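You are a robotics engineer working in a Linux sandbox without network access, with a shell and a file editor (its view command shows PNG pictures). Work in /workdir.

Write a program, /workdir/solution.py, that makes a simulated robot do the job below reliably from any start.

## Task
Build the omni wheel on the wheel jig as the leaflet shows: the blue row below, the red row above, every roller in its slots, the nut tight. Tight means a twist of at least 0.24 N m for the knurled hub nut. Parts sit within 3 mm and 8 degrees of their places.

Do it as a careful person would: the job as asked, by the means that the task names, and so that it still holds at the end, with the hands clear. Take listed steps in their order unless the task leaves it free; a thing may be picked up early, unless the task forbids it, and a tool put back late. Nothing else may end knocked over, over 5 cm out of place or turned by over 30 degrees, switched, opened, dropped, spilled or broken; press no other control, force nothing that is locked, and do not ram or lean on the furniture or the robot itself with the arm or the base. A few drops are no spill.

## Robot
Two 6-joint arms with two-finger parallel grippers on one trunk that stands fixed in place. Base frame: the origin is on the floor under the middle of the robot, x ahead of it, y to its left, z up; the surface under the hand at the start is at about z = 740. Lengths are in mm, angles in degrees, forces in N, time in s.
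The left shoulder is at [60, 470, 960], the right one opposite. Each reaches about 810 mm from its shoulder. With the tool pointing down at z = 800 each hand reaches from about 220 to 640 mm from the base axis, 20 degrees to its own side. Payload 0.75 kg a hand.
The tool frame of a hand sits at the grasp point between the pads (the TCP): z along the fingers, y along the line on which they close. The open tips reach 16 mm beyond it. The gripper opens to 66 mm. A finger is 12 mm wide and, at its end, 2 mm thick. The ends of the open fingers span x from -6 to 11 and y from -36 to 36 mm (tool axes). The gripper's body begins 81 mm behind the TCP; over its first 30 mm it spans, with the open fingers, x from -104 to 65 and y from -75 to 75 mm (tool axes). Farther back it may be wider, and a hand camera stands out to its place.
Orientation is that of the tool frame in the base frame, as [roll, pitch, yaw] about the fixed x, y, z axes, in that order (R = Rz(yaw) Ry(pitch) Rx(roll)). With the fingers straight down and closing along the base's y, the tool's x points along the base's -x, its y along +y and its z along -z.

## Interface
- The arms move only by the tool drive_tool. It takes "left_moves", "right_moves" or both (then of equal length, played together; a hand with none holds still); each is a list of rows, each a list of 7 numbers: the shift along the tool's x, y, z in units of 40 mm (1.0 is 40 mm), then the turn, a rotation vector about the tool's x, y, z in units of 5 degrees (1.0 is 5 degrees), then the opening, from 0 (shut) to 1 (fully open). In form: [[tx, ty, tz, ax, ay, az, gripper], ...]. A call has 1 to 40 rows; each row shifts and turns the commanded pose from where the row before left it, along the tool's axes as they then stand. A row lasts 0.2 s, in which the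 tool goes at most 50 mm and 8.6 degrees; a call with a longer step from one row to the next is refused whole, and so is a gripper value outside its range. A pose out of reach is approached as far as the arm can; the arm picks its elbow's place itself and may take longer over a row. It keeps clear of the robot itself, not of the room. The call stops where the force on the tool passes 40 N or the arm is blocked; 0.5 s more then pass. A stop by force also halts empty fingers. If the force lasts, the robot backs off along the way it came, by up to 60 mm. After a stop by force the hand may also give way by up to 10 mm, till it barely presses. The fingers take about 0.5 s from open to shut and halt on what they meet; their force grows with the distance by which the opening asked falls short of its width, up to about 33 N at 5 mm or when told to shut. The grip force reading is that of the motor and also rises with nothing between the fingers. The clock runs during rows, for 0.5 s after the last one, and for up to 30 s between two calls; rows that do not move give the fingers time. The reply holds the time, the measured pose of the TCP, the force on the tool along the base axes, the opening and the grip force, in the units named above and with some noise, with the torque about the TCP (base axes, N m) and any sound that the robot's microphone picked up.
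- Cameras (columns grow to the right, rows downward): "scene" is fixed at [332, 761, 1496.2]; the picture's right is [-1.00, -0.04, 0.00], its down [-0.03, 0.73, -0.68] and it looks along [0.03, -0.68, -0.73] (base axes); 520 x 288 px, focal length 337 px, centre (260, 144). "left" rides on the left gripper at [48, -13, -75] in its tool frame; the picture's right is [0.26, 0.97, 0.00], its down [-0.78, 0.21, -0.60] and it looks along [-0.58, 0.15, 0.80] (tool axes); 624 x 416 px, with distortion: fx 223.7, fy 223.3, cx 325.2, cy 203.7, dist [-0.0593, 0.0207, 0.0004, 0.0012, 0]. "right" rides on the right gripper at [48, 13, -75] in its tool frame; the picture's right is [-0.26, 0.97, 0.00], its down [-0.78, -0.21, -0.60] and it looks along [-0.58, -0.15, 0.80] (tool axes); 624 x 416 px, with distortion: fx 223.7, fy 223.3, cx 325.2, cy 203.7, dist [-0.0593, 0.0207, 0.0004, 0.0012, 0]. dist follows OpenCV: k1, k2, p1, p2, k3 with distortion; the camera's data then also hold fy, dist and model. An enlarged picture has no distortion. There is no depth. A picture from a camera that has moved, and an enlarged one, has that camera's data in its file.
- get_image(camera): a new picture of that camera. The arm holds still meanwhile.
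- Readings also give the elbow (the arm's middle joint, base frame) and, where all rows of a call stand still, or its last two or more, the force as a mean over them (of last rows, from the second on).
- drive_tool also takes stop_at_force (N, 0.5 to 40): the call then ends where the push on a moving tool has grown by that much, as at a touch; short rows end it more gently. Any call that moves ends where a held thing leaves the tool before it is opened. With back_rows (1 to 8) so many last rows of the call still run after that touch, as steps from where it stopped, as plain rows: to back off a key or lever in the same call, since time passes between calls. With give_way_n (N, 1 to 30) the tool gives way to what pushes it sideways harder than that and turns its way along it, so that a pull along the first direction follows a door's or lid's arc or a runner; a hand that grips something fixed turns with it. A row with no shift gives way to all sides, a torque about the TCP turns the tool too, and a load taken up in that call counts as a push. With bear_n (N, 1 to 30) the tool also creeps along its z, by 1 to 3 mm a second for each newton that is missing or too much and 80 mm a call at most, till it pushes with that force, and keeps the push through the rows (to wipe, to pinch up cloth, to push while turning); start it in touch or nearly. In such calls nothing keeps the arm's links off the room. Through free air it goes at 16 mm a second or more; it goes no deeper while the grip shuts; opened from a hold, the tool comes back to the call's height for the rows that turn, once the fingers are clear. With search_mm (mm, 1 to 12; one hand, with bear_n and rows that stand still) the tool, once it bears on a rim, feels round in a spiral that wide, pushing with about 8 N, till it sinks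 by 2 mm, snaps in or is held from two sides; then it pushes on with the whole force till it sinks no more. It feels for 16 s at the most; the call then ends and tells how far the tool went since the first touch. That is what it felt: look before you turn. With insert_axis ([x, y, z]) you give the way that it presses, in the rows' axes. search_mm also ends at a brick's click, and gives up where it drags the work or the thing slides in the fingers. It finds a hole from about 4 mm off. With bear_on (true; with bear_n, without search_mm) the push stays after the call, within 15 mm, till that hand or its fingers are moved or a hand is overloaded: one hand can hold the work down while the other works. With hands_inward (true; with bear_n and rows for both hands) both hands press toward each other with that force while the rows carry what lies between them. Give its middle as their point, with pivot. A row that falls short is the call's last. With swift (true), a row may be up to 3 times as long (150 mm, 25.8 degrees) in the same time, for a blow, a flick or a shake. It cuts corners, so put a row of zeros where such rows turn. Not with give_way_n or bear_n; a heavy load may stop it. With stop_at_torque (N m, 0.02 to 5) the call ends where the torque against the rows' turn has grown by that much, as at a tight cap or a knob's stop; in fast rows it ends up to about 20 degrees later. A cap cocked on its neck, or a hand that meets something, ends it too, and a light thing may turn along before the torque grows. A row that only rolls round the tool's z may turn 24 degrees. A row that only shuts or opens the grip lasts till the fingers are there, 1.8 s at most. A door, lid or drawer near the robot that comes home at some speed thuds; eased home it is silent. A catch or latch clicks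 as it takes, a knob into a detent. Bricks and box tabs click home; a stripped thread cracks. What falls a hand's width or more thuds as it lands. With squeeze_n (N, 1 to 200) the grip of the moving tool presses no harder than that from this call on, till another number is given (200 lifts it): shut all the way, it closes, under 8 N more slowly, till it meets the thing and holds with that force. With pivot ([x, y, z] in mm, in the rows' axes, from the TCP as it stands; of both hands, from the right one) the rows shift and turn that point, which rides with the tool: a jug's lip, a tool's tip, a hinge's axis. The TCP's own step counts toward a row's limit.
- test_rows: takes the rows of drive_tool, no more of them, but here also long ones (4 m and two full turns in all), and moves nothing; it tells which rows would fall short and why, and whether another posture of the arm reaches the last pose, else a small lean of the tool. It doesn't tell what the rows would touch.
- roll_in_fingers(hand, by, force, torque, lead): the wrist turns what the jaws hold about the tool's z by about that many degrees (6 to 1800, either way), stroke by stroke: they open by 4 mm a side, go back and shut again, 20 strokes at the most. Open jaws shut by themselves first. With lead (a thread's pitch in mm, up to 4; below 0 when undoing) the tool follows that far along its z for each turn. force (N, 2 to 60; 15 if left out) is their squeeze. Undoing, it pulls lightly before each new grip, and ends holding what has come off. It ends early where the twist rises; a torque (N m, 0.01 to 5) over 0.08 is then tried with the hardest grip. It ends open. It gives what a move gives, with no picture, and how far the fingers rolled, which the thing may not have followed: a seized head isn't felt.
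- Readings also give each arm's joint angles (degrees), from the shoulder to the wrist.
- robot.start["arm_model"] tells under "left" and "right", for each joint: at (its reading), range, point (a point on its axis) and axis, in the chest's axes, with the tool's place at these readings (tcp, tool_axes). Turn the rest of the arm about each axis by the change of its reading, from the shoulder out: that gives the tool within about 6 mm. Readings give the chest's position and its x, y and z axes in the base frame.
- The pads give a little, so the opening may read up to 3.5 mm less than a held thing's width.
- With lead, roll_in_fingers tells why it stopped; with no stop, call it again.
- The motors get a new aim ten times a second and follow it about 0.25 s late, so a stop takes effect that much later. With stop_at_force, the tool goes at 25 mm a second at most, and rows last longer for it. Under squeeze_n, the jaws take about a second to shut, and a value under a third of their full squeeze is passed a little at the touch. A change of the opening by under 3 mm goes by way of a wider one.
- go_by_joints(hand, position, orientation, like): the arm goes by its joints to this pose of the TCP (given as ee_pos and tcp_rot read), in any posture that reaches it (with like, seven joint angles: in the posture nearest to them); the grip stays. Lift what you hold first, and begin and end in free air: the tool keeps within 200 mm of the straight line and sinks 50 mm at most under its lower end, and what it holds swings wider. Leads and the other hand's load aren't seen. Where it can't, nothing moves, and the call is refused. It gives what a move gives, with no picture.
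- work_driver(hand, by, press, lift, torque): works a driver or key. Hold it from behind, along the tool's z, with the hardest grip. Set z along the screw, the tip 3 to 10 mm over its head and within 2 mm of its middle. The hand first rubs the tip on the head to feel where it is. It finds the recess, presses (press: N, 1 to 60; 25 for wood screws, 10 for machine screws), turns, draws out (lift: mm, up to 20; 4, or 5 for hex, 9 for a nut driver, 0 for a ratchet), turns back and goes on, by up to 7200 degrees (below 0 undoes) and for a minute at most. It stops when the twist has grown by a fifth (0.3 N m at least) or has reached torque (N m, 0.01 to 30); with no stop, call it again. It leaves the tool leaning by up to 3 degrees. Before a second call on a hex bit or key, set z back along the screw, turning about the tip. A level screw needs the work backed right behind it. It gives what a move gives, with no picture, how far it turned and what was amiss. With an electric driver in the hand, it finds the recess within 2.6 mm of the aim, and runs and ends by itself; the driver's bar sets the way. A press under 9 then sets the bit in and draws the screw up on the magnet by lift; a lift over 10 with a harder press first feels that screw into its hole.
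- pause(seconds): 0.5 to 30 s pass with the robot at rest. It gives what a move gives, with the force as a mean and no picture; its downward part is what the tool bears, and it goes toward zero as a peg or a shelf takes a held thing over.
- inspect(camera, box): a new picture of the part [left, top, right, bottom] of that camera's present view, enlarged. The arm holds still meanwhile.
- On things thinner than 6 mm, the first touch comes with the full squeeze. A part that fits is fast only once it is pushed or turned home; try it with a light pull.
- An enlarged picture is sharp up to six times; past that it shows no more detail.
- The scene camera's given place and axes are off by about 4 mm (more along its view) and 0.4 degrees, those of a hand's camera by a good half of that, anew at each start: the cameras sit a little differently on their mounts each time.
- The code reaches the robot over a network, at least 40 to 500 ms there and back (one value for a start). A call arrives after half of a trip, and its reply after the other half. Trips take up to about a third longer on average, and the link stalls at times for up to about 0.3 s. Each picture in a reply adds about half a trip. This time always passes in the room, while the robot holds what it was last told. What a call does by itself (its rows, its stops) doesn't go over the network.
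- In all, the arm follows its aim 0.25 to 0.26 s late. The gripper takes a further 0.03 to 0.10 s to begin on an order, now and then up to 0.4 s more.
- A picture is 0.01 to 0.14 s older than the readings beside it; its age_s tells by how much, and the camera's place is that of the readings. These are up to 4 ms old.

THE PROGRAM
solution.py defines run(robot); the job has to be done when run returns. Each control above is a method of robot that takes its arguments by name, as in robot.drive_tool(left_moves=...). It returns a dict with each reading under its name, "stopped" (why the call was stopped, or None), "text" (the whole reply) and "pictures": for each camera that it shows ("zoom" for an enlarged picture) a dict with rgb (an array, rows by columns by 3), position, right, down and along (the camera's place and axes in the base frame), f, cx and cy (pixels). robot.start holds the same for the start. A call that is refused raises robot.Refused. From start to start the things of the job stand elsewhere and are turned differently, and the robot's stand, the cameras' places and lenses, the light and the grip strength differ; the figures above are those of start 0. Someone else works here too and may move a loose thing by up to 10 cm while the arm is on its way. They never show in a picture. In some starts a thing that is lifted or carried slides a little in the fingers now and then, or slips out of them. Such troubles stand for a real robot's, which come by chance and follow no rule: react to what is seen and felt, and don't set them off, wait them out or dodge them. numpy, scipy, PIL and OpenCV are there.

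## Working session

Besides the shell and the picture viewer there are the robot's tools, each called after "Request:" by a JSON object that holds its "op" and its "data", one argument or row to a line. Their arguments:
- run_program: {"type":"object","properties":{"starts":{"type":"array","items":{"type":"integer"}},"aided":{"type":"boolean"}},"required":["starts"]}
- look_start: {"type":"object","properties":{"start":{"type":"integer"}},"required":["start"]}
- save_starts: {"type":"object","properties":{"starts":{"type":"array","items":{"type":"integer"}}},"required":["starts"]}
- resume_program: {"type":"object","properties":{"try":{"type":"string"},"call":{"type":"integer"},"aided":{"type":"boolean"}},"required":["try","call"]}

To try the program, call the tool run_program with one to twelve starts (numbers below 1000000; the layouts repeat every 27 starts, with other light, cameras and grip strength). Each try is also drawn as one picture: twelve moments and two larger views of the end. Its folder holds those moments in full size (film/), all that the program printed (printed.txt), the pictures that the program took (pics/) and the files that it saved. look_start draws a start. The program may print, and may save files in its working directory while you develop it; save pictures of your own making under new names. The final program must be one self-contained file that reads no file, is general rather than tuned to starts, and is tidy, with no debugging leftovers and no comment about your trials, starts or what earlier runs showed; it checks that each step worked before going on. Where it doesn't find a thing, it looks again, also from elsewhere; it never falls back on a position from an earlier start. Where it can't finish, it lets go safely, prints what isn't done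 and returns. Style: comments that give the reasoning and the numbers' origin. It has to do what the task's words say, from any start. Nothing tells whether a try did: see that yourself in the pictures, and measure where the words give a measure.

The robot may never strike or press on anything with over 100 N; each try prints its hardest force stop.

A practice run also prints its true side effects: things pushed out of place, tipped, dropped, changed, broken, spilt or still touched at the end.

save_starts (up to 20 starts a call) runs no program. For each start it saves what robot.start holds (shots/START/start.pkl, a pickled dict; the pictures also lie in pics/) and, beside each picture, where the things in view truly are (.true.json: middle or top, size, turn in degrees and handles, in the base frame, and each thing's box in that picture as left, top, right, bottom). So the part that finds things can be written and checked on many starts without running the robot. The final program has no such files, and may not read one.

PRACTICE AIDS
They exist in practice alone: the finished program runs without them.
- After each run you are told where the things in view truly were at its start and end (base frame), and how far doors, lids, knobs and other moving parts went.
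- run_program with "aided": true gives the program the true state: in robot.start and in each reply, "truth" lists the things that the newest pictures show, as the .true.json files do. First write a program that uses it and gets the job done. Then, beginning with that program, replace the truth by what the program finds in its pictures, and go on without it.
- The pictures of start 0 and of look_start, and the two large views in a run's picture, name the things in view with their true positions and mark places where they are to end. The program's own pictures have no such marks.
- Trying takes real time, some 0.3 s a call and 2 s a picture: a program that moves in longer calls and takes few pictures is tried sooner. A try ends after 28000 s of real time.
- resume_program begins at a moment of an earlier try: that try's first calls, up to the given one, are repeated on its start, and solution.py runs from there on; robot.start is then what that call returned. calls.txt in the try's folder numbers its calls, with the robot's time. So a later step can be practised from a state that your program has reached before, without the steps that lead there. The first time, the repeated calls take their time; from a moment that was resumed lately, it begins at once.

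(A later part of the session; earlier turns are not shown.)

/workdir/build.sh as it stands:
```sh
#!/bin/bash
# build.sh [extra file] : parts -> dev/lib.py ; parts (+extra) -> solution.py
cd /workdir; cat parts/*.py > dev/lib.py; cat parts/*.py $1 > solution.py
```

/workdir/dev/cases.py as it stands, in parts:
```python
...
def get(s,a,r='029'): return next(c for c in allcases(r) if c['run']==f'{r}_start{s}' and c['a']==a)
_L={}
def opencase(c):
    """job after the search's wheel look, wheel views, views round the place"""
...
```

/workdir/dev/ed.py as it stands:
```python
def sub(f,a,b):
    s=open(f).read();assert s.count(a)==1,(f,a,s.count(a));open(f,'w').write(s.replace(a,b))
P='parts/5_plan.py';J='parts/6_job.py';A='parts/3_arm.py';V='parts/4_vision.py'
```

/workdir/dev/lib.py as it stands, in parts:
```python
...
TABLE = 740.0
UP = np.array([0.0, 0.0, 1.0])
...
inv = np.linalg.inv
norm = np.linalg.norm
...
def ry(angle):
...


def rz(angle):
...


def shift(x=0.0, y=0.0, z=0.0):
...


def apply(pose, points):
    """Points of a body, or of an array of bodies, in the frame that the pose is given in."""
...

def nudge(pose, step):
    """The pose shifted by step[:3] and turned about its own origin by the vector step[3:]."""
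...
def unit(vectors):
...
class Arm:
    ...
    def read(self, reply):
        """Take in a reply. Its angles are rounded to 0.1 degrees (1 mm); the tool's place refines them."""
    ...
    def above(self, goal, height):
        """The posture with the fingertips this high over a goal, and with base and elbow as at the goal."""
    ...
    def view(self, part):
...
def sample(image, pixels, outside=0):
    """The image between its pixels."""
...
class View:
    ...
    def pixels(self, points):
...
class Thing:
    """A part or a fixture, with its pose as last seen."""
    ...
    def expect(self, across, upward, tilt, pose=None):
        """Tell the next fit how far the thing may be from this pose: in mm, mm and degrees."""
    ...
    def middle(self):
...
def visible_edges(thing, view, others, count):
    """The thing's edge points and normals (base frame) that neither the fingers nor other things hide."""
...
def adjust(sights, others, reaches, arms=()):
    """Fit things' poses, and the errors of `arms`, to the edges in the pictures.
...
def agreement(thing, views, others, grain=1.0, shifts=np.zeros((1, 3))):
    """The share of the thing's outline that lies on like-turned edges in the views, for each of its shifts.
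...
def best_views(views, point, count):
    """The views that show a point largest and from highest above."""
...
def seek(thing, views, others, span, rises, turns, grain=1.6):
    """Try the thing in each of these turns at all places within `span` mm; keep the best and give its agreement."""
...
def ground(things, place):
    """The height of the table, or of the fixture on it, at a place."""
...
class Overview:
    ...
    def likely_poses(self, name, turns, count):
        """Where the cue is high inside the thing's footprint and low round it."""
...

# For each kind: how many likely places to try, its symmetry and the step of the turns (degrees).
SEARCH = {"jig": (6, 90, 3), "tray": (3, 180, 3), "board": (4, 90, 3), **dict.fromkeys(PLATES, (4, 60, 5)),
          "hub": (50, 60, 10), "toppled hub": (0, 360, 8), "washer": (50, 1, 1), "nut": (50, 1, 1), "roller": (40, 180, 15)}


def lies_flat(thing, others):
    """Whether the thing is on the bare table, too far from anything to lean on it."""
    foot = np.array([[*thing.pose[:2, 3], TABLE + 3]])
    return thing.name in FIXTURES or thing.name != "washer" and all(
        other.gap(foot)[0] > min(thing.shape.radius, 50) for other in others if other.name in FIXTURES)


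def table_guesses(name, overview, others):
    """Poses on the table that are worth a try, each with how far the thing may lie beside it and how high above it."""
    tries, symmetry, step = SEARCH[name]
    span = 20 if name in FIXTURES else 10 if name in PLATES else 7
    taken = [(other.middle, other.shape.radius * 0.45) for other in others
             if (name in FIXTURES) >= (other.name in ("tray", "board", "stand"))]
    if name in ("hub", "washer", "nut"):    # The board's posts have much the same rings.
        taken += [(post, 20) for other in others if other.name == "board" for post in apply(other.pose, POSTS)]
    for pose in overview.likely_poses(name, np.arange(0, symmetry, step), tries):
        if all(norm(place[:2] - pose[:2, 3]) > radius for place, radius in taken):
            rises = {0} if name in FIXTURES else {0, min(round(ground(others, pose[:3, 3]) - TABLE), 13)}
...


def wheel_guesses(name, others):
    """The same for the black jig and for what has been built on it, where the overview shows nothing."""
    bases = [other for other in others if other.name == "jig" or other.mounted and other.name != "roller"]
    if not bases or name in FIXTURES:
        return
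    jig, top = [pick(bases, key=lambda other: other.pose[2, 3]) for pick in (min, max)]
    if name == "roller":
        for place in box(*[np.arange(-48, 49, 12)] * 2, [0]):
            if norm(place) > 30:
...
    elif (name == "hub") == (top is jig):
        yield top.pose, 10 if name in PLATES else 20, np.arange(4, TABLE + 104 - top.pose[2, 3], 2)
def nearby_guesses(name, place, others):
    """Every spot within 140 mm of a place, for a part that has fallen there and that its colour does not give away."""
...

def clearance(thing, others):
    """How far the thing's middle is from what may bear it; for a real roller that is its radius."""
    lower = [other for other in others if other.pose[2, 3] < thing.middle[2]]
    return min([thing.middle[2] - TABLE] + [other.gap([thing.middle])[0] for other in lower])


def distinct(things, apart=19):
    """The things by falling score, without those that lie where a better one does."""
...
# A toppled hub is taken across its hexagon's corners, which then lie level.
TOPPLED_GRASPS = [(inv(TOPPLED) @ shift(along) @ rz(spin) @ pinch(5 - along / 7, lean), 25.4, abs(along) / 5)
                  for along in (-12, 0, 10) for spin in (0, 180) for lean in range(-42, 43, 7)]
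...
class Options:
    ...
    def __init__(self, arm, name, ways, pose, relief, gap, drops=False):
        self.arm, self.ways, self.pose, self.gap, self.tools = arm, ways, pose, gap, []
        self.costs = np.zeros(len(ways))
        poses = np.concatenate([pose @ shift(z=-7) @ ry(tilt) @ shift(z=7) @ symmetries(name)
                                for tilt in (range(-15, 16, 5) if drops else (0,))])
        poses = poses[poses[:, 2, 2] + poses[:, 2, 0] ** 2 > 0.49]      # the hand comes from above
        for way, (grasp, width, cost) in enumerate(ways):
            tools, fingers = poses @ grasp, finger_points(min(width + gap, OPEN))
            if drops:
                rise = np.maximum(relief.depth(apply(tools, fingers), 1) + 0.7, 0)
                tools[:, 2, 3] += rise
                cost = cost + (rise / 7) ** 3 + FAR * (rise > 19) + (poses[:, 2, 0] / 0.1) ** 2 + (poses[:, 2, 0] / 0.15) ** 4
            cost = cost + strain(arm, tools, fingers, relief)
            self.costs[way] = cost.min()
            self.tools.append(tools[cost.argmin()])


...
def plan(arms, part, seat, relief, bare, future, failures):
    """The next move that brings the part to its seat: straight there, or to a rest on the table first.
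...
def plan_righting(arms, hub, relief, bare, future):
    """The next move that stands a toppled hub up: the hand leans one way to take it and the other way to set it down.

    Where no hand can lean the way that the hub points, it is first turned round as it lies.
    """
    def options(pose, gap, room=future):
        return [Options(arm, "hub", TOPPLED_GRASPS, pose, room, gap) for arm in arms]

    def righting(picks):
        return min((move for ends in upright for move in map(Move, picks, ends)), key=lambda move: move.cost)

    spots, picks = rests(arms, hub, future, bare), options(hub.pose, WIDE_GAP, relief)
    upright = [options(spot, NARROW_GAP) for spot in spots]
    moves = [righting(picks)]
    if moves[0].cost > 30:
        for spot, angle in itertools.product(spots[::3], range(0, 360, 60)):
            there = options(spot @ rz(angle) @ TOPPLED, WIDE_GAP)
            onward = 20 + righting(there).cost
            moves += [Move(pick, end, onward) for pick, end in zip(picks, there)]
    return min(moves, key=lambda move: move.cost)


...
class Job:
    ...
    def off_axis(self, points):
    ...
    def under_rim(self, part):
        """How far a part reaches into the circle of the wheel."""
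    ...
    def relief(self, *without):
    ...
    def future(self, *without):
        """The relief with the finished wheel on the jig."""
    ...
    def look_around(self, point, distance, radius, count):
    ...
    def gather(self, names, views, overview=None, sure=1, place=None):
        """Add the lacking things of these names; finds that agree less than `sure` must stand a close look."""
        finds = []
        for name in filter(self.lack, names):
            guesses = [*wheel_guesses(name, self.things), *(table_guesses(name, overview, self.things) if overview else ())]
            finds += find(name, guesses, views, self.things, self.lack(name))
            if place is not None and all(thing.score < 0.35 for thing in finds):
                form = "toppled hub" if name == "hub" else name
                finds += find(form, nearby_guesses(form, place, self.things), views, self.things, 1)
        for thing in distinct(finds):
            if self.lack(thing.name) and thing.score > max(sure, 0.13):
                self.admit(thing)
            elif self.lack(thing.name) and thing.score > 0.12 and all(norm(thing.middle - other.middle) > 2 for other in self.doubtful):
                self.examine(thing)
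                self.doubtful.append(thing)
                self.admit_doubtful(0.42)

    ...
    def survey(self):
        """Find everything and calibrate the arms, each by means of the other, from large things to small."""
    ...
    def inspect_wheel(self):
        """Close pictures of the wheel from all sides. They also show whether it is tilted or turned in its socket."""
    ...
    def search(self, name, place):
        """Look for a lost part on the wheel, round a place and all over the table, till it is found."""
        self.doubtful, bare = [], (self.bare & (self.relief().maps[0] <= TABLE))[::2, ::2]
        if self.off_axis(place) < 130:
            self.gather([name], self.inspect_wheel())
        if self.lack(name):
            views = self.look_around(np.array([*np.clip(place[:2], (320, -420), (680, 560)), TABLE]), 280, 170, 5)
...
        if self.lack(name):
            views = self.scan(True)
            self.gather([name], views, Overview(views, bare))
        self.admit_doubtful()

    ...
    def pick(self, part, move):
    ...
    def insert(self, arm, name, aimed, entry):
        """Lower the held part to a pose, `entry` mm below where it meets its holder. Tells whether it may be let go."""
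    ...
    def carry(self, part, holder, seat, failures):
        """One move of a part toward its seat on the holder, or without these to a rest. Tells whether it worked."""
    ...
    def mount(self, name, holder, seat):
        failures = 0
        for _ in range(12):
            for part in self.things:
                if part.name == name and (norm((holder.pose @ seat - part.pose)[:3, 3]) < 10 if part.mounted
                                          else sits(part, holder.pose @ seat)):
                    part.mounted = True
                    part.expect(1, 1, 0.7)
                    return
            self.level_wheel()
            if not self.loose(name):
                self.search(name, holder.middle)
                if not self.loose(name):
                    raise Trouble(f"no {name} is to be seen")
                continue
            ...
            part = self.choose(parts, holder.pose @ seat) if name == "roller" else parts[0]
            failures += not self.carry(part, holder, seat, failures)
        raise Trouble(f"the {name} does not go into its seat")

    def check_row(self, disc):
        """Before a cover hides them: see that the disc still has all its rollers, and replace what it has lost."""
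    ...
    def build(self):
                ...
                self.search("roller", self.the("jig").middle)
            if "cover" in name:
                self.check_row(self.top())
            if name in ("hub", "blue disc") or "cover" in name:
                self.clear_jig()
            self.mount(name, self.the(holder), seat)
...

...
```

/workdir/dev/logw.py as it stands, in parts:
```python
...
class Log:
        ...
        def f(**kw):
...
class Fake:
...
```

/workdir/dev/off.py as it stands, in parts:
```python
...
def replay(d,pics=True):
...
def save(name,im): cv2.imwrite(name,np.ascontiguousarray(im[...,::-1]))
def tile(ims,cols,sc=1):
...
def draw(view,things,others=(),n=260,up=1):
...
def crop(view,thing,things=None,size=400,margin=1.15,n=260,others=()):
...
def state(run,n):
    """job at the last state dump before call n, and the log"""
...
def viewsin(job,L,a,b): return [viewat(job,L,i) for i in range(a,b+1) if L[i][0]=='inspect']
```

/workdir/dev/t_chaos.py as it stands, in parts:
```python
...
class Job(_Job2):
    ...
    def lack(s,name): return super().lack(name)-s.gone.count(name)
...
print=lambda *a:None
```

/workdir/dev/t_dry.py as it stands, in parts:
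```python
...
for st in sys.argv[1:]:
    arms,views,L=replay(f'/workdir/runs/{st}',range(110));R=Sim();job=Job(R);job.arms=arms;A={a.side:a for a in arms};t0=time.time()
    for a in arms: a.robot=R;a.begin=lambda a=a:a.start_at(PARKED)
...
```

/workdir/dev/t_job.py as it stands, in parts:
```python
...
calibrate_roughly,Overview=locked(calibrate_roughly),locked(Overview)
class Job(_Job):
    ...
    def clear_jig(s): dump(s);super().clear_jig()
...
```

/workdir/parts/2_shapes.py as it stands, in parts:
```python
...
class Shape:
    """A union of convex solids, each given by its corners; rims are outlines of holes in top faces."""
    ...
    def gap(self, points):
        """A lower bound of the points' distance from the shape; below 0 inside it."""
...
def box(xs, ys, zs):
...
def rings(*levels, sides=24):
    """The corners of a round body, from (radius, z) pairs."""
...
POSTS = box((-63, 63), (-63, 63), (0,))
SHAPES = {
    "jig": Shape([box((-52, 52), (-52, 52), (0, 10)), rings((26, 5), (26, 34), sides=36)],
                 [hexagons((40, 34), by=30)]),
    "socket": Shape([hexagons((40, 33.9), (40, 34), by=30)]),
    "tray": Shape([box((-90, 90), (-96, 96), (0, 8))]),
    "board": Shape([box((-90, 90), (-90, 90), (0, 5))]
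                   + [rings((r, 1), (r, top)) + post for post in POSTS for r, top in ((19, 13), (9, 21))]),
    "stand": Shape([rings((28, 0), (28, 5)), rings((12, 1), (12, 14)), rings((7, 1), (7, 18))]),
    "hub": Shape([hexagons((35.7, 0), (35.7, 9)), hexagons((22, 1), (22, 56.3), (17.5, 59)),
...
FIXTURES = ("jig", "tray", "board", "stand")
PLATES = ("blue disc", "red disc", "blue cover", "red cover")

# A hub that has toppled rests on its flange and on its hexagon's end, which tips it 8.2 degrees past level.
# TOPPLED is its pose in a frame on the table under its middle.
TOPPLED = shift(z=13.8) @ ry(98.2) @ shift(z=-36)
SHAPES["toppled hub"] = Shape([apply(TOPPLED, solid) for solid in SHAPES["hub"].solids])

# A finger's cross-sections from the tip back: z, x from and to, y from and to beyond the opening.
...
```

View /tmp/m1.png

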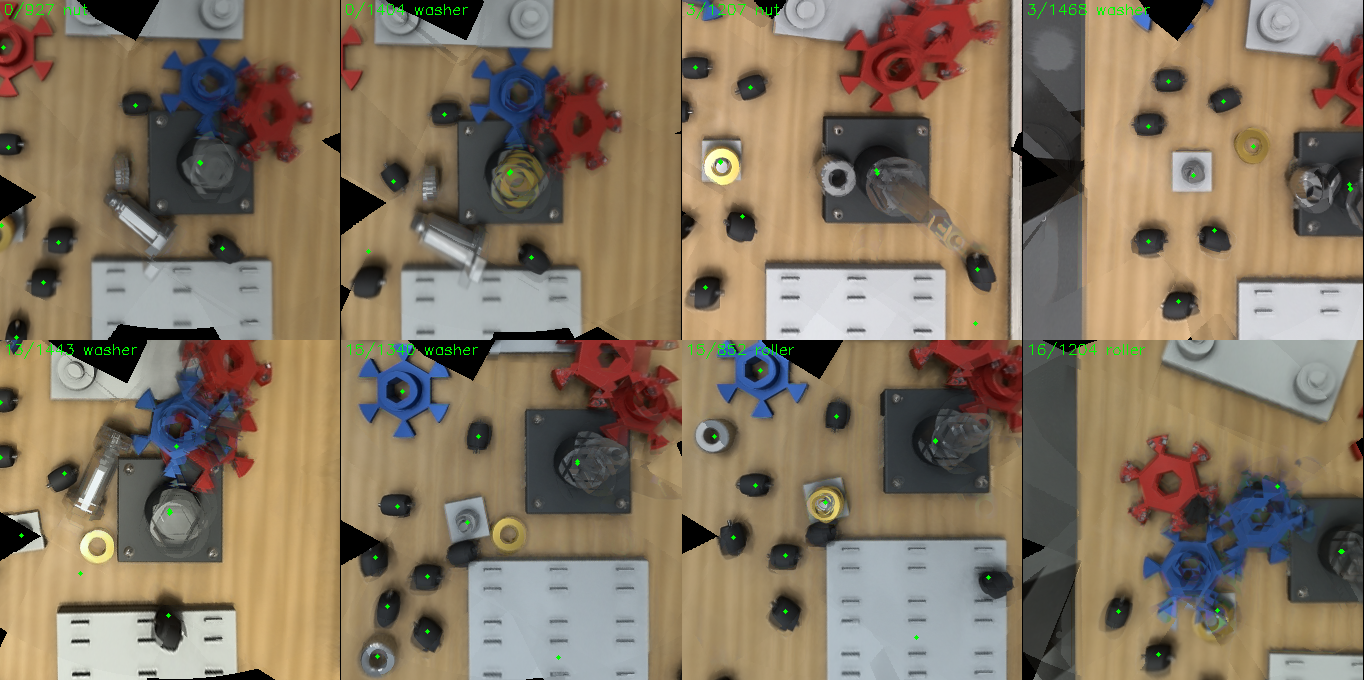

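```bash
cd /workdir; cat > /tmp/e.py <<'EOF'
exec(open('/workdir/dev/ed.py').read())
S='parts/2_shapes.py'
sub(S,'''# A hub that has toppled rests on its flange and on its hexagon's end, which tips it 8.2 degrees past level.
# TOPPLED is its pose in a frame on the table under its middle.
TOPPLED = shift(z=13.8) @ ry(98.2) @ shift(z=-36)
SHAPES["toppled hub"] = Shape([apply(TOPPLED, solid) for solid in SHAPES["hub"].solids])
''','''# Parts on their sides, in a frame on the table under their middles. The hub rests on its flange
# and on its hexagon's end, which tips it 8.2 degrees past level.
TOPPLED = {"hub": shift(z=13.8) @ ry(98.2) @ shift(z=-36), "nut": shift(z=16.2) @ ry(90) @ shift(z=-6.15)}
''')
s=open(V).read()
a=s.index('# For each kind: how many likely');b=s.index('def clearance(')
s=s[:a]+'''# For each kind: how many likely places to try, its symmetry and the step of the turns (degrees).
SEARCH = {"jig": (6, 90, 3), "tray": (3, 180, 3), "board": (4, 90, 3), **dict.fromkeys(PLATES, (4, 60, 5)),
          "hub": (50, 60, 10), "washer": (50, 1, 1), "nut": (50, 1, 1), "roller": (40, 180, 15)}


def spins(name, axis=UP):
    """The turns about an axis in which a thing looks different, as rotation vectors."""
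    _, symmetry, step = SEARCH[name]
    return np.outer(range(0, symmetry, step), axis)


def lies_flat(thing, others):
    """Whether the thing is the right way up on the bare table, too far from anything to lean on it."""
    foot = np.array([[*thing.pose[:2, 3], TABLE + 3]])
    return thing.name in FIXTURES or thing.name != "washer" and thing.pose[2, 2] > 0.95 and all(
        other.gap(foot)[0] > min(thing.shape.radius, 50) for other in others if other.name in FIXTURES)


def table_guesses(name, overview, others):
    """Poses on the table that are worth a try, each with the span, the rises and the turns to seek through."""
    tries, symmetry, step = SEARCH[name]
    span = 20 if name in FIXTURES else 10 if name in PLATES else 7
    taken = [(other.middle, other.shape.radius * 0.45) for other in others
             if (name in FIXTURES) >= (other.name in ("tray", "board", "stand"))]
    if name in ("hub", "washer", "nut"):    # The board's posts have much the same rings.
        taken += [(post, 20) for other in others if other.name == "board" for post in apply(other.pose, POSTS)]
    for pose in overview.likely_poses(name, np.arange(0, symmetry, step), tries):
        if all(norm(place[:2] - pose[:2, 3]) > radius for place, radius in taken):
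            rises = {0} if name in FIXTURES else {0, min(round(ground(others, pose[:3, 3]) - TABLE), 13)}
            rises |= {14} if name == "washer" else {4, 8, 13} if name in PLATES else set()
            yield shift(z=11 * (name == "roller")) @ pose, span, sorted(rises), spins(name)


def jig_and_top(things):
    """The jig, and the uppermost part that has been mounted on it (or the jig again)."""
    bases = [thing for thing in things if thing.name == "jig" or thing.mounted and thing.name != "roller"]
    return [pick(bases, key=lambda thing: thing.pose[2, 3], default=None) for pick in (min, max)]


def wheel_guesses(name, others):
    """The same for the black jig and for what has been built on it, where the overview shows nothing."""
    jig, top = jig_and_top(others)
    if not jig or name in FIXTURES:
        return
    if name == "roller":
        for place in box(*[np.arange(-48, 49, 12)] * 2, [0]):
            if norm(place) > 30:
                yield jig.pose @ shift(*place), 7, (21,), spins(name)
            if 20 < norm(place) < 50 and top.name in PLATES:
                yield top.pose @ shift(*place + 17 * UP), 7, np.arange(-10, 9, 2.5), spins(name)
    elif (name == "hub") == (top is jig):
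        yield top.pose, 10, np.arange(4, TABLE + 104 - top.pose[2, 3], 2), spins(name)


def fallen_guesses(name, place, others):
    """The same for all the ways in which a fall may leave a part within 140 mm of a place."""
    jig, top = jig_and_top(others)
    for spot in box(*[range(-120, 121, 40)] * 2, [0]) + [*place[:2], TABLE]:
        grounds = [ground(others, corner) for corner in spot + box(*[(-20, 0, 20)] * 2, [0])]
        rises = sorted({5} | {round((height - TABLE) / 5) * 5 for height in grounds})
        yield shift(*spot + 11 * (name == "roller") * UP), 20, rises, spins(name)
        if name in TOPPLED:
            yield shift(*spot) @ TOPPLED[name], 20, rises, np.outer(range(0, 360, 8), UP)
    if name == "hub":       # with its flange on the socket's rim
        for tilt in box(*[range(-24, 25, 8)] * 2, [0]):
            yield nudge(jig.pose, np.r_[0, 0, 32, tilt]), 20, (-2, 1, 4), spins(name)
    elif name != "roller":  # off-centre on top of the wheel
        for spot in box(*[(-28, 0, 28)] * 2, [0]):
            yield top.pose @ shift(*spot), 14, np.arange(6, TABLE + 104 - top.pose[2, 3], 4), spins(name)
    if name in PLATES:      # with one edge on the table and the other on the wheel's rim
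        for bearing, tilt in itertools.product(range(0, 360, 15), range(24, 73, 12)):
            pose = jig.pose @ rz(bearing) @ shift(65, 0, 45 * np.sin(np.radians(tilt))) @ ry(tilt)
            yield pose, 24, (-2, 3, 8), spins(name, pose[:3, 2])[::2]


def buried(thing, others):
    """Whether the thing would lie mostly within known ones, whose edges it has then been fitted to.

    A thing that only rests on another touches it with half of its corners at the most.
    """
    corners = apply(thing.pose, thing.shape.corners)
    gaps = [other.gap(corners) for other in others if other is not thing]
    return thing.name not in FIXTURES and bool(gaps) and np.mean(np.min(gaps, 0) < 1.5) > 0.65


def find(name, guesses, views, others, count):
    """The things of this name that the views show near the guesses, apart from the known ones; the best first."""
    trials, found, wheel = [], [], [other for other in others if other.mounted]
    for pose, span, rises, turns in guesses:
        thing = Thing(name, pose)
        best = best_views(views, thing.middle + np.mean(rises) * UP, 8 if name in FIXTURES else 5)
        if len(best) > 1:
            coarse = thing.shape.radius > 45 or name == "hub" and span > 10
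            thing.score = seek(thing, best, wheel if name == "roller" else (), span, rises, turns, 2.2 if coarse else 1.4)
            if not buried(thing, others) and all(norm(thing.middle - other.middle) > 15 for other in others if other.name == name):
                trials.append(thing)
    for trial in distinct(trials, 9)[:2 * count + 8]:
        leans = [0]
        if name == "roller":        # Either end may rest on an edge, and one that has fallen may stand on its pin.
            leans += [-25, 25] * (not lies_flat(trial, others)) + [90, -52, 52] * (count < 4)
        for lean in leans:
            thing = refine(trial, lean, best_views(views, trial.middle, 10), others)
            if 7.5 < clearance(thing, others) < 15 + abs(lean) / 20 if name == "roller" else not buried(thing, others):
                found.append(thing)
                if thing.score > 0.45:
                    break
        if sum(thing.score > 0.45 for thing in distinct(found)) >= count and name == "roller":
            break
    return distinct(found)


def refine(trial, lean, views, others):
    """A thing fitted to the views, starting from a trial that is tipped by `lean`."""
    thing = Thing(trial.name, trial.pose @ ry(lean))
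    if lean:
        seek(thing, views[:5], others, 3 + abs(lean) / 18, (-3, 0, 3, 6), box([0], [0], (-18, 0, 18)))
    if lean or not lies_flat(trial, others):
        for tilt in (18, 7) if thing.middle[2] > TABLE + 40 and thing.name != "roller" else (7,):
            seek(thing, views[:5], others, 2, (-4, -2, 0, 2, 4), box((-tilt, 0, tilt), (-tilt, 0, tilt), [0]))
        thing.expect(20, 4, 8)
    else:
        thing.expect(20, 2, 1)
    adjust([(thing, view) for view in views], others, (3, 2, 1.5))
    thing.score = agreement(thing, views, others)[0]
    return thing


'''+s[b:]
open(V,'w').write(s)
sub(P,'inv(TOPPLED) @','inv(TOPPLED["hub"]) @')
sub(P,'rz(angle) @ TOPPLED,','rz(angle) @ TOPPLED["hub"],')
sub(P,'''        poses = poses[poses[:, 2, 2] + poses[:, 2, 0] ** 2 > 0.49]      # the hand comes from above
''','''        if name == "roller":        # Of its spins about the pins, only those are of use that bring the hand from above.
            poses = poses[poses[:, 2, 2] + poses[:, 2, 0] ** 2 > 0.49]
''')
sub(J,'''            if place is not None and all(thing.score < 0.35 for thing in finds):
                form = "toppled hub" if name == "hub" else name
                finds += find(form, nearby_guesses(form, place, self.things), views, self.things, 1)
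''','''            if place is not None and all(thing.score < 0.45 for thing in finds):
                finds += find(name, fallen_guesses(name, place, self.things), views, self.things, 1)
''')
EOF
python3 /tmp/e.py; ./build.sh "dev/t_common.py dev/t_job.py dev/t_chaos.py"
cat > dev/t_cases.py <<'EOF'
import sys;sys.path.insert(0,'/workdir/dev')
from cases import *
def show(F): return ' '.join('%s t%.0f %.2f'%(f.middle.round().astype(int),np.degrees(np.arccos(min(1,f.pose[2,2]))),f.score) for f in F[:1])
for w in sys.argv[2:]:
    s,a=map(int,w.split('/'));c=get(s,a,sys.argv[1]);job,W,R=opencase(c);name=c['name'];t=time.time();out=[]
    if W: out+=['W',show(find(name,wheel_guesses(name,job.things),W,job.things,1))]
    if len(R)==5:
        bare=(job.bare&(job.relief().maps[0]<=TABLE))[::2,::2];out+=['| T',show(find(name,table_guesses(name,Overview(R,bare),job.things),R+W,job.things,1))]
    F=find(name,fallen_guesses(name,c['place'],job.things),R+W,job.things,1);out+=['| F',show(F),'%.0fs'%(time.time()-t)]
    if F and F[0].score>.3 and name!='hub':
        p=F[0];job.things.append(p);m=plan(job.arms,p,None,job.relief(p),job.bare,job.future(p),0);out+=['cost %.0f'%m.cost]
    print(w,name,*[x.astype(int) for x in c['truth'][:1]],*out,flush=True)
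EOF
export OMP_NUM_THREADS=1; (timeout 560 python3 dev/t_cases.py 029 0/388 0/527 1/526 5/308 9/465 9/546 13/276 13/461 16/445 16/535 > /tmp/a.txt 2>&1 &  timeout 560 python3 dev/t_cases.py 029 0/927 3/1207 13/1443 15/1340 15/852 1/398 1/661 3/379 15/299 15/560 9/350 > /tmp/b.txt 2>&1; wait); cat /tmp/a.txt /tmp/b.txt
```

```text
0/388 blue cover [516 121 754] W  | F [516 126 754] t8 0.66 26s cost 8
0/527 red disc [545  85 781] W  | F [487 -18 772] t44 0.46 24s cost 8
1/526 blue cover [544 219 774] W  | F [546 215 774] t35 0.57 25s cost 7
5/308 red cover [549  21 772] W  | T [554  37 762] t12 0.12 | F [545  26 773] t33 0.57 35s cost 11
9/465 blue cover [474 106 777] W  | T [475 110 764] t10 0.11 | F [474 112 778] t44 0.61 35s cost 8
9/546 red disc [535  81 784] W  | T [ 695 -139  746] t0 0.09 | F [535  87 785] t38 0.52 37s cost 8
13/276 red cover [551 111 776] W  | F [496 -42 771] t54 0.54 26s cost 8
13/461 blue cover [517 110 787] W  | F [501 -24 783] t47 0.66 29s cost 8
16/445 blue cover [534 248 782] W  | F [524 108 775] t53 0.68 24s cost 11
16/535 red disc [497 272 773] W  | F [530 114 769] t48 0.58 24s cost 10
0/927 nut W  | T [373 -28 746] t0 0.26 | F [432  39 757] t90 0.47 57s cost 15
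3/1207 nut [464  45 756] W  | T [350 -71 746] t0 0.27 | F [470  43 757] t2 0.77 61s cost 7
13/1443 washer W  | T [712 280 757] t17 0.33 | F [437   2 741] t2 0.80 5s cost 1046
15/1340 washer W  | T [314 -39 755] t10 0.37 | F [441  74 742] t2 0.81 4s cost 54
15/852 roller [396  55 752] W [548 118 758] t59 0.18 | T [393  59 754] t60 0.37 | F [393  59 754] t61 0.37 88s cost 21
1/398 red cover [631  49 747] W  | F [632  43 758] t0 0.51 26s cost 19
1/661 red disc [551 244 775] W  | F [478  65 788] t54 0.44 27s cost 10
3/379 red cover [521 148 760] W  | F [617  45 797] t48 0.65 24s cost 1006
15/299 red cover [570 201 755] W  | F [570 206 756] t10 0.62 27s cost 7
15/560 red disc [530 243 761] W  | F [488  84 785] t50 0.46 26s cost 11
9/350 red cover [531 132 753] W  | F [531 138 754] t7 0.64 28s cost 6
```

```bash
cd /workdir; cat > /tmp/t.py <<'EOF'
import sys;sys.path.insert(0,'/workdir/dev')
from cases import *
ims=[]
for s,a in ((16,445),):
    c=get(s,a);job,W,R=opencase(c);name=c['name']
    F=find(name,fallen_guesses(name,c['place'],job.things),R+W,job.things,1)
    for f in F[:4]: print(f.middle,f.score,len(best_views(W,f.middle,10)),[len(visible_edges(f,v,job.things,113)[0]) for v in W],agreement(f,W,job.things))
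    ims+=[draw(v,F[:1],(),900) for v in W]
save('/tmp/m1.png',tile(ims,3,.7))
EOF
rm -f /tmp/m1.png; OMP_NUM_THREADS=1 python3 /tmp/t.py
```

```text
[524.14 107.9  774.82] 0.6792507226553712 2 [27, 52, 74, 78, 20] [0.36]
[501.87 112.53 780.01] 0.6532337064737372 2 [19, 66, 79, 74, 10] [0.41]
[521.71 120.91 791.98] 0.6508905958604405 1 [41, 65, 78, 67, 35] [0.3]
[571.35 315.5  747.27] 0.6420497705629 3 [68, 94, 59, 0, 98] [0.65]
```

View /tmp/m1.png

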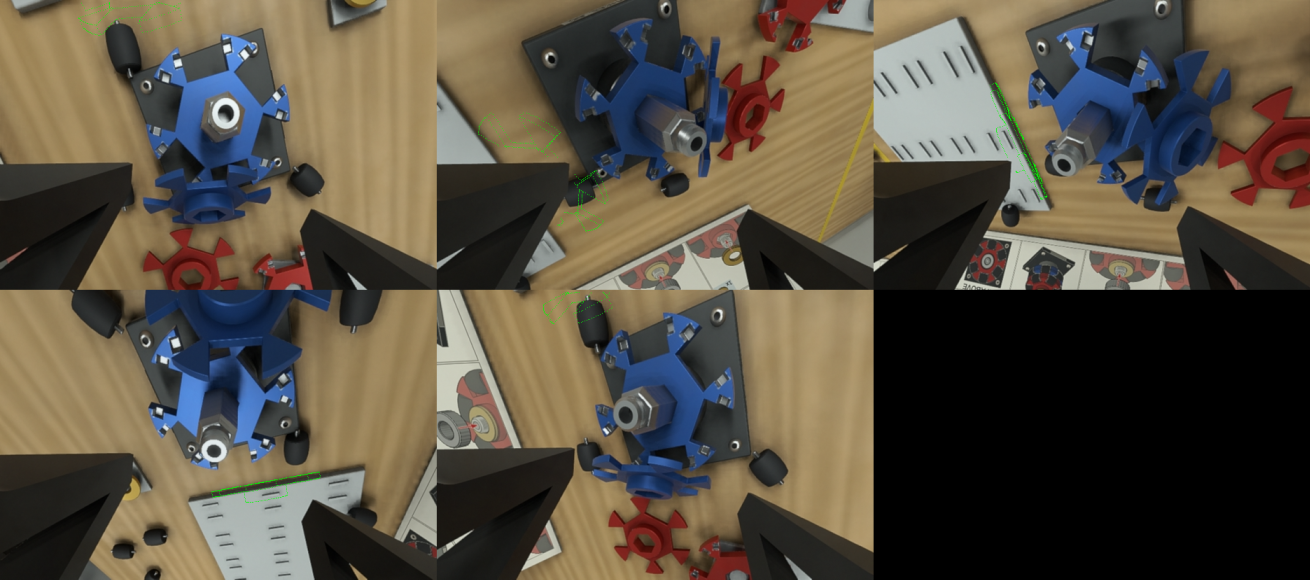

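```bash
cd /workdir; cat > /tmp/e.py <<'EOF'
exec(open('/workdir/dev/ed.py').read())
s=open(V).read()
a=s.index('def buried(');b=s.index('def find(')
s=s[:a]+'''def plausible(thing, views, others):
    """Whether a find is a thing of its own rather than a fit to the edges of something else."""
    if thing.name in PLATES:        # Over green, their own colour counts twice or more; the wood's red counts 1.3 times.
        arms = apply(thing.pose, [solid.mean(0) for solid in thing.shape.solids[1:7]])
        red, green, blue = np.concatenate([sample(view.rgb, view.pixels(arms)) for view in views]).T
        if np.mean(blue > 1.3 * green if "blue" in thing.name else red > 1.7 * green) < 0.4:
            return False
    # A part that rests on known things touches them with half of its corners at the most.
    gaps = [other.gap(apply(thing.pose, thing.shape.corners)) for other in others]
    buried = gaps and thing.name not in FIXTURES and np.mean(np.min(gaps, 0) < 1.5) > 0.65
    return not buried and all(norm(thing.middle - other.middle) > 15 for other in others if other.name == thing.name)


'''+s[b:]
open(V,'w').write(s)
sub(V,'if not buried(thing, others) and all(norm(thing.middle - other.middle) > 15 for other in others if other.name == name):','if plausible(thing, best, others):')
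sub(V,'''        for lean in leans:
            thing = refine(trial, lean, best_views(views, trial.middle, 10), others)
''','''        best = best_views(views, trial.middle, 10)
        for lean in leans if best else ():
            thing = refine(trial, lean, best, others)
''')
sub(V,'else not buried(thing, others):','else plausible(thing, best, others):')
EOF
python3 /tmp/e.py; ./build.sh "dev/t_common.py dev/t_job.py dev/t_chaos.py"
cat > /tmp/t.py <<'EOF'
import sys;sys.path.insert(0,'/workdir/dev')
from cases import *
import cases
c=get(15,852);job,W,R=opencase(c);L=cases._L[c['run']];V=viewsin(job,L,893,901);print(len(V))
B=[]
for lean in range(-90,90,10):
    t=Thing('roller',shift(393,59,754)@ry(lean));B.append((seek(t,V,(),6,(-4,-2,0,2,4),spins('roller'),1.0),t))
B.sort(key=lambda b:-b[0]);ims=[]
for sc,t in B[:3]:
    t.expect(2,2,6);adjust([(t,v) for v in V],job.things,(3,2,1.2,.8));print(sc,t.middle,t.pose[:3,0],agreement(t,V,job.things,.5),agreement(t,V,(),1),clearance(t,job.things))
save('/tmp/m1.png',tile([crop(v,B[0][1],None,250,1.8) for v in V],3))
EOF
export OMP_NUM_THREADS=1; rm -f /tmp/m1.png; (timeout 560 python3 dev/t_cases.py 029 0/527 13/276 13/461 16/445 16/535 > /tmp/a.txt 2>&1 &  timeout 560 python3 dev/t_cases.py 029 1/661 3/379 15/560 > /tmp/b.txt 2>&1; python3 /tmp/t.py; wait); cat /tmp/a.txt /tmp/b.txt
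```

```text
3
0.38940513786664555 [396.    59.09 752.6 ] [0.93 0.28 0.24] [0.52] [0.38] 7.601905705238892
0.3835682552312686 [395.95  59.06 752.63] [0.91 0.28 0.31] [0.49] [0.42] 7.625557411997647
0.34947152927192415 [393.86  58.21 754.89] [0.19 0.12 0.98] [0.25] [0.33] 8.8214090031951
0/527 red disc [545  85 781] W  | F [553  68 772] t54 0.30 25s
13/276 red cover [551 111 776] W  | F [550 108 777] t42 0.40 26s cost 9
13/461 blue cover [517 110 787] W  | F [517 107 787] t26 0.60 28s cost 7
16/445 blue cover [534 248 782] W  | F [533 247 783] t56 0.57 25s cost 9
16/535 red disc [497 272 773] W  | F [496 272 774] t38 0.47 23s cost 7
1/661 red disc [551 244 775] W  | F [631  45 751] t1 0.35 24s cost 1006
3/379 red cover [521 148 760] W  | F [529 147 756] t9 0.55 24s cost 9
15/560 red disc [530 243 761] W  | F [530 248 760] t14 0.57 27s cost 7
```

View /tmp/m1.png

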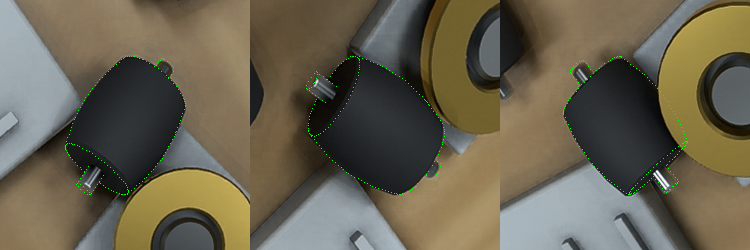

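```bash
cd /workdir; cat > /tmp/e.py <<'EOF'
exec(open('/workdir/dev/ed.py').read())
S='parts/2_shapes.py'
sub(S,'rings((28, 0), (28, 5))','rings((25, 0), (25, 5))')
sub(J,'''        if self.off_axis(place) < 130:
            self.gather([name], self.inspect_wheel())
        if self.lack(name):
            views = self.look_around(np.array([*np.clip(place[:2], (320, -420), (680, 560)), TABLE]), 280, 170, 5)
            self.gather([name], views, views and Overview(views, bare), place=place)
''','''        close = self.inspect_wheel() if self.off_axis(place) < 130 else []
        self.gather([name], close)
        if self.lack(name):
            views = self.look_around(np.array([*np.clip(place[:2], (320, -420), (680, 560)), TABLE]), 280, 170, 5)
            self.gather([name], close + views, views and Overview(views, bare), place=place)
''')
sub(J,'''            self.gather([name], views, Overview(views, bare))
        self.admit''','''            self.gather([name], views, Overview(views, bare), place=place)
        self.admit''')
sub(J,'''        failures = 0
        for _ in range(12):
''','''        failures, worked = 0, False
        for _ in range(14):
''')
sub(J,'''            failures += not self.carry(part, holder, seat, failures)
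        raise''','''            if "cover" in name and not worked:      # One that fell or stuck may have pushed a roller out.
                if self.under_rim(part) > 0:
                    failures += not self.carry(part, None, None, failures)
                    continue
                self.check_row(self.top())
                self.clear_jig()
            worked = self.carry(part, holder, seat, failures)
            failures += not worked
        raise''')
sub(J,'''            if "cover" in name:
                self.check_row(self.top())
            if name in ("hub", "blue disc") or "cover" in name:
''','''            if name in ("hub", "blue disc"):
''')
EOF
python3 /tmp/e.py; ./build.sh "dev/t_common.py dev/t_job.py dev/t_chaos.py"
cat > dev/t_survey.py <<'EOF'
import sys;sys.path.insert(0,'/workdir/dev')
from off import *
for st in sys.argv[1:]:
    arms,views,L=replay(f'/workdir/runs/{st}',range(110));job=Job(Fake(None));job.arms=arms;t0=time.time();out=[]
    job.scan=lambda s:views[:48]
    def examine(p): out.append('?%s%.0f'%(p.name[0],p.score*100));p.score=0
    job.examine=examine
    lib.note=lambda *w: out.append('%s%.0f'%(w[1][0],w[3]*100)) if w and w[0]=='found' and w[3]<.4 else 0
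    job.survey();print(st,{n:job.lack(n) for n in SHAPES if job.lack(n) and n!='socket'},*out,'%.0fs'%(time.time()-t0),resource.getrusage(0).ru_maxrss//1000,flush=True)
    del views,L,job
EOF
export OMP_NUM_THREADS=1; (timeout 570 python3 dev/t_survey.py 023_start{0,1,2,3,5,8,9,17} 024_start{4,6,7,10} > /tmp/a.txt 2>&1 &  timeout 570 python3 dev/t_survey.py 024_start{11,12,13,14,15,16} 027_start{18,19,27,31,37,44} > /tmp/b.txt 2>&1; wait); cat /tmp/a.txt /tmp/b.txt
```

```text
023_start0 {} 41s 394
023_start1 {} b38 r37 r36 43s 397
023_start2 {} b37 r38 46s 397
023_start3 {} ?r33 ?r23 ?r18 ?r17 ?r14 ?r14 ?r12 51s 408
023_start5 {} r39 ?r23 ?r21 ?r12 59s 408
023_start8 {} b31 r36 r37 44s 408
023_start9 {} b38 ?r34 ?r19 ?r17 ?r15 ?r14 50s 408
023_start17 {} b28 ?r22 ?r22 ?r20 ?r12 49s 408
024_start4 {'roller': 3} ?r22 ?r16 ?r16 ?r34 ?r15 60s 408
024_start6 {} b39 r38 r36 ?r29 ?r23 ?r18 ?r15 ?r14 r37 58s 408
024_start11 {'roller': 1} b39 ?r31 ?r24 ?r24 ?r21 ?r16 ?r16 r36 ?r24 ?r20 ?r19 56s 395
024_start12 {} b39 39s 397
024_start13 {} b39 r39 42s 398
024_start14 {} b39 r35 r40 43s 401
024_start15 {} r38 ?r34 ?r28 ?r22 ?r20 ?r18 ?r14 ?r13 54s 401
024_start16 {} b37 41s 401
027_start18 {} b27 r36 r40 r39 45s 401
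027_start19 {} b38 38s 401
027_start27 {} r40 r40 40s 401
027_start31 {'roller': 2} r38 r37 ?r24 ?r18 ?r27 ?r16 ?r16 ?r16 ?r14 58s 401
027_start37 {} b32 43s 401
027_start44 {} b28 ?r29 ?r17 ?r15 ?r14 ?r13 54s 401
```

```bash
cd /workdir; for r in 027_start31 028_start4; do echo == $r; awk '/== plan/{exit} {print}' runs/$r/notes.txt | grep "roller\|STATE" | tail -n +7 | cut -c1-70 | paste - - ; done; python3 - <<'EOF'
import glob,re
for f in sorted(glob.glob('/workdir/runs/02[789]_start*/notes.txt')):
    t=open(f).read();print(f.split('/')[-2][1:3]+'_'+f.split('start')[1].split('/')[0],re.search(r'== plan (\d+)',t).group(1),end='; ')
EOF
```

```text
== 027_start31
found roller [661.7 -227.4 751.1] 0.46	found roller [407.1 -238.0 759.1] 0.45
found roller [475.2 -89.9 760.9] 0.38	found roller [576.0 -402.0 751.3] 0.37
examined 119 roller [688.5 -338.6 752.8] 0.64 3	found roller [688.5 -338.6 752.8] 0.64
examined 130 roller [484.6 441.8 746.4] 0.14 3	examined 142 roller [696.6 -395.7 751.3] 0.28 3
examined 153 roller [484.6 411.0 749.4] 0.07 3	examined 163 roller [419.0 387.0 748.2] 0.01 3
examined 316 roller [696.6 -395.5 751.6] 0.24 3	examined 326 roller [474.9 -72.0 772.6] 0.00 3
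examined 337 roller [483.1 412.7 749.0] 0.04 3	examined 346 roller [418.7 411.0 752.2] 0.10 3
#### STATE 0 call 346 wall 773 cpu 100 mem 385	
== 028_start4
found roller [475.6 -89.8 761.2] 0.48	found roller [662.2 -227.0 751.5] 0.45
found roller [408.2 -238.2 758.4] 0.42	examined 119 roller [689.6 -338.1 752.4] 0.61 3
found roller [689.6 -338.1 752.4] 0.61	examined 130 roller [418.6 416.4 751.8] 0.12 3
examined 140 roller [416.0 437.7 749.1] 0.13 3	found roller [577.4 -403.4 751.3] 0.40
examined 152 roller [697.4 -395.4 751.1] 0.25 3	examined 164 roller [419.1 410.4 749.2] 0.04 3
examined 317 roller [696.3 -395.1 752.3] 0.56 3	found roller [696.3 -395.1 752.3] 0.56
#### STATE 0 call 317 wall 676 cpu 106 mem 385	
27_18 115; 27_19 115; 27_27 117; 27_28 115; 27_29 126; 27_31 346; 27_33 128; 27_37 115; 27_38 139; 27_39 159; 27_40 117; 27_44 132; 28_0 117; 28_1 115; 28_2 115; 28_3 130; 28_4 317; 28_5 145; 28_8 116; 28_9 116; 29_0 116; 29_1 126; 29_13 117; 29_15 115; 29_16 115; 29_3 131; 29_5 136; 29_9 116; 
```

```bash
cd /workdir; grep -n "69[5-7]\.[0-9] -39" runs/027_start31/notes.txt | cut -c1-120; cat > /tmp/t.py <<'EOF'
import sys;sys.path.insert(0,'/workdir/dev')
from off import *
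job,L=state('027_start31',346);V=viewsin(job,L,132,142)
t=Thing('roller',shift(696.6,-395.7,751.3)@rz(-91));t.expect(2,2,6);adjust([(t,v) for v in V],job.things,(3,2,1.2,.8));print(t.middle,agreement(t,V,job.things,.5),agreement(t,V,job.things,1))
for v in V:
    P,N=visible_edges(t,v,(),66);inner=sample(v.rgb,v.pixels(t.middle+8*unit(P-t.middle)));print(agreement(t,[v],(),.5),np.percentile(inner,[10,50,90],axis=0).ravel(),np.mean((inner.max(1)>115)|(np.ptp(inner,axis=1)>5+.22*inner.max(1))))
save('/tmp/m1.png',tile([crop(v,t,None,250,2.2) for v in V],3))
EOF
rm -f /tmp/m1.png; OMP_NUM_THREADS=1 python3 /tmp/t.py
```

```text
24:examined 142 roller [696.6 -395.7 751.3] 0.28 3
28:examined 316 roller [696.6 -395.5 751.6] 0.24 3
308:examined 1040 roller [695.9 -395.4 752.5] 0.56 3
309:found roller [695.9 -395.4 752.5] 0.56
392:== plan 1199 roller [695.9 -395.4 752.5] right 16.64 22.20 True [26.8 27.0]
[ 696.71 -394.99  751.31] [0.03] [0.09]
[0.04] [25.3 23.3 21.  34.  32.  32.  44.7 44.7 46.4] 0.0
[0.01] [31.6 29.  28.  38.  36.  36.  46.  45.  46. ] 0.0
[0.05] [33.  32.  32.  36.  36.  37.  41.  40.  40.6] 0.0
```

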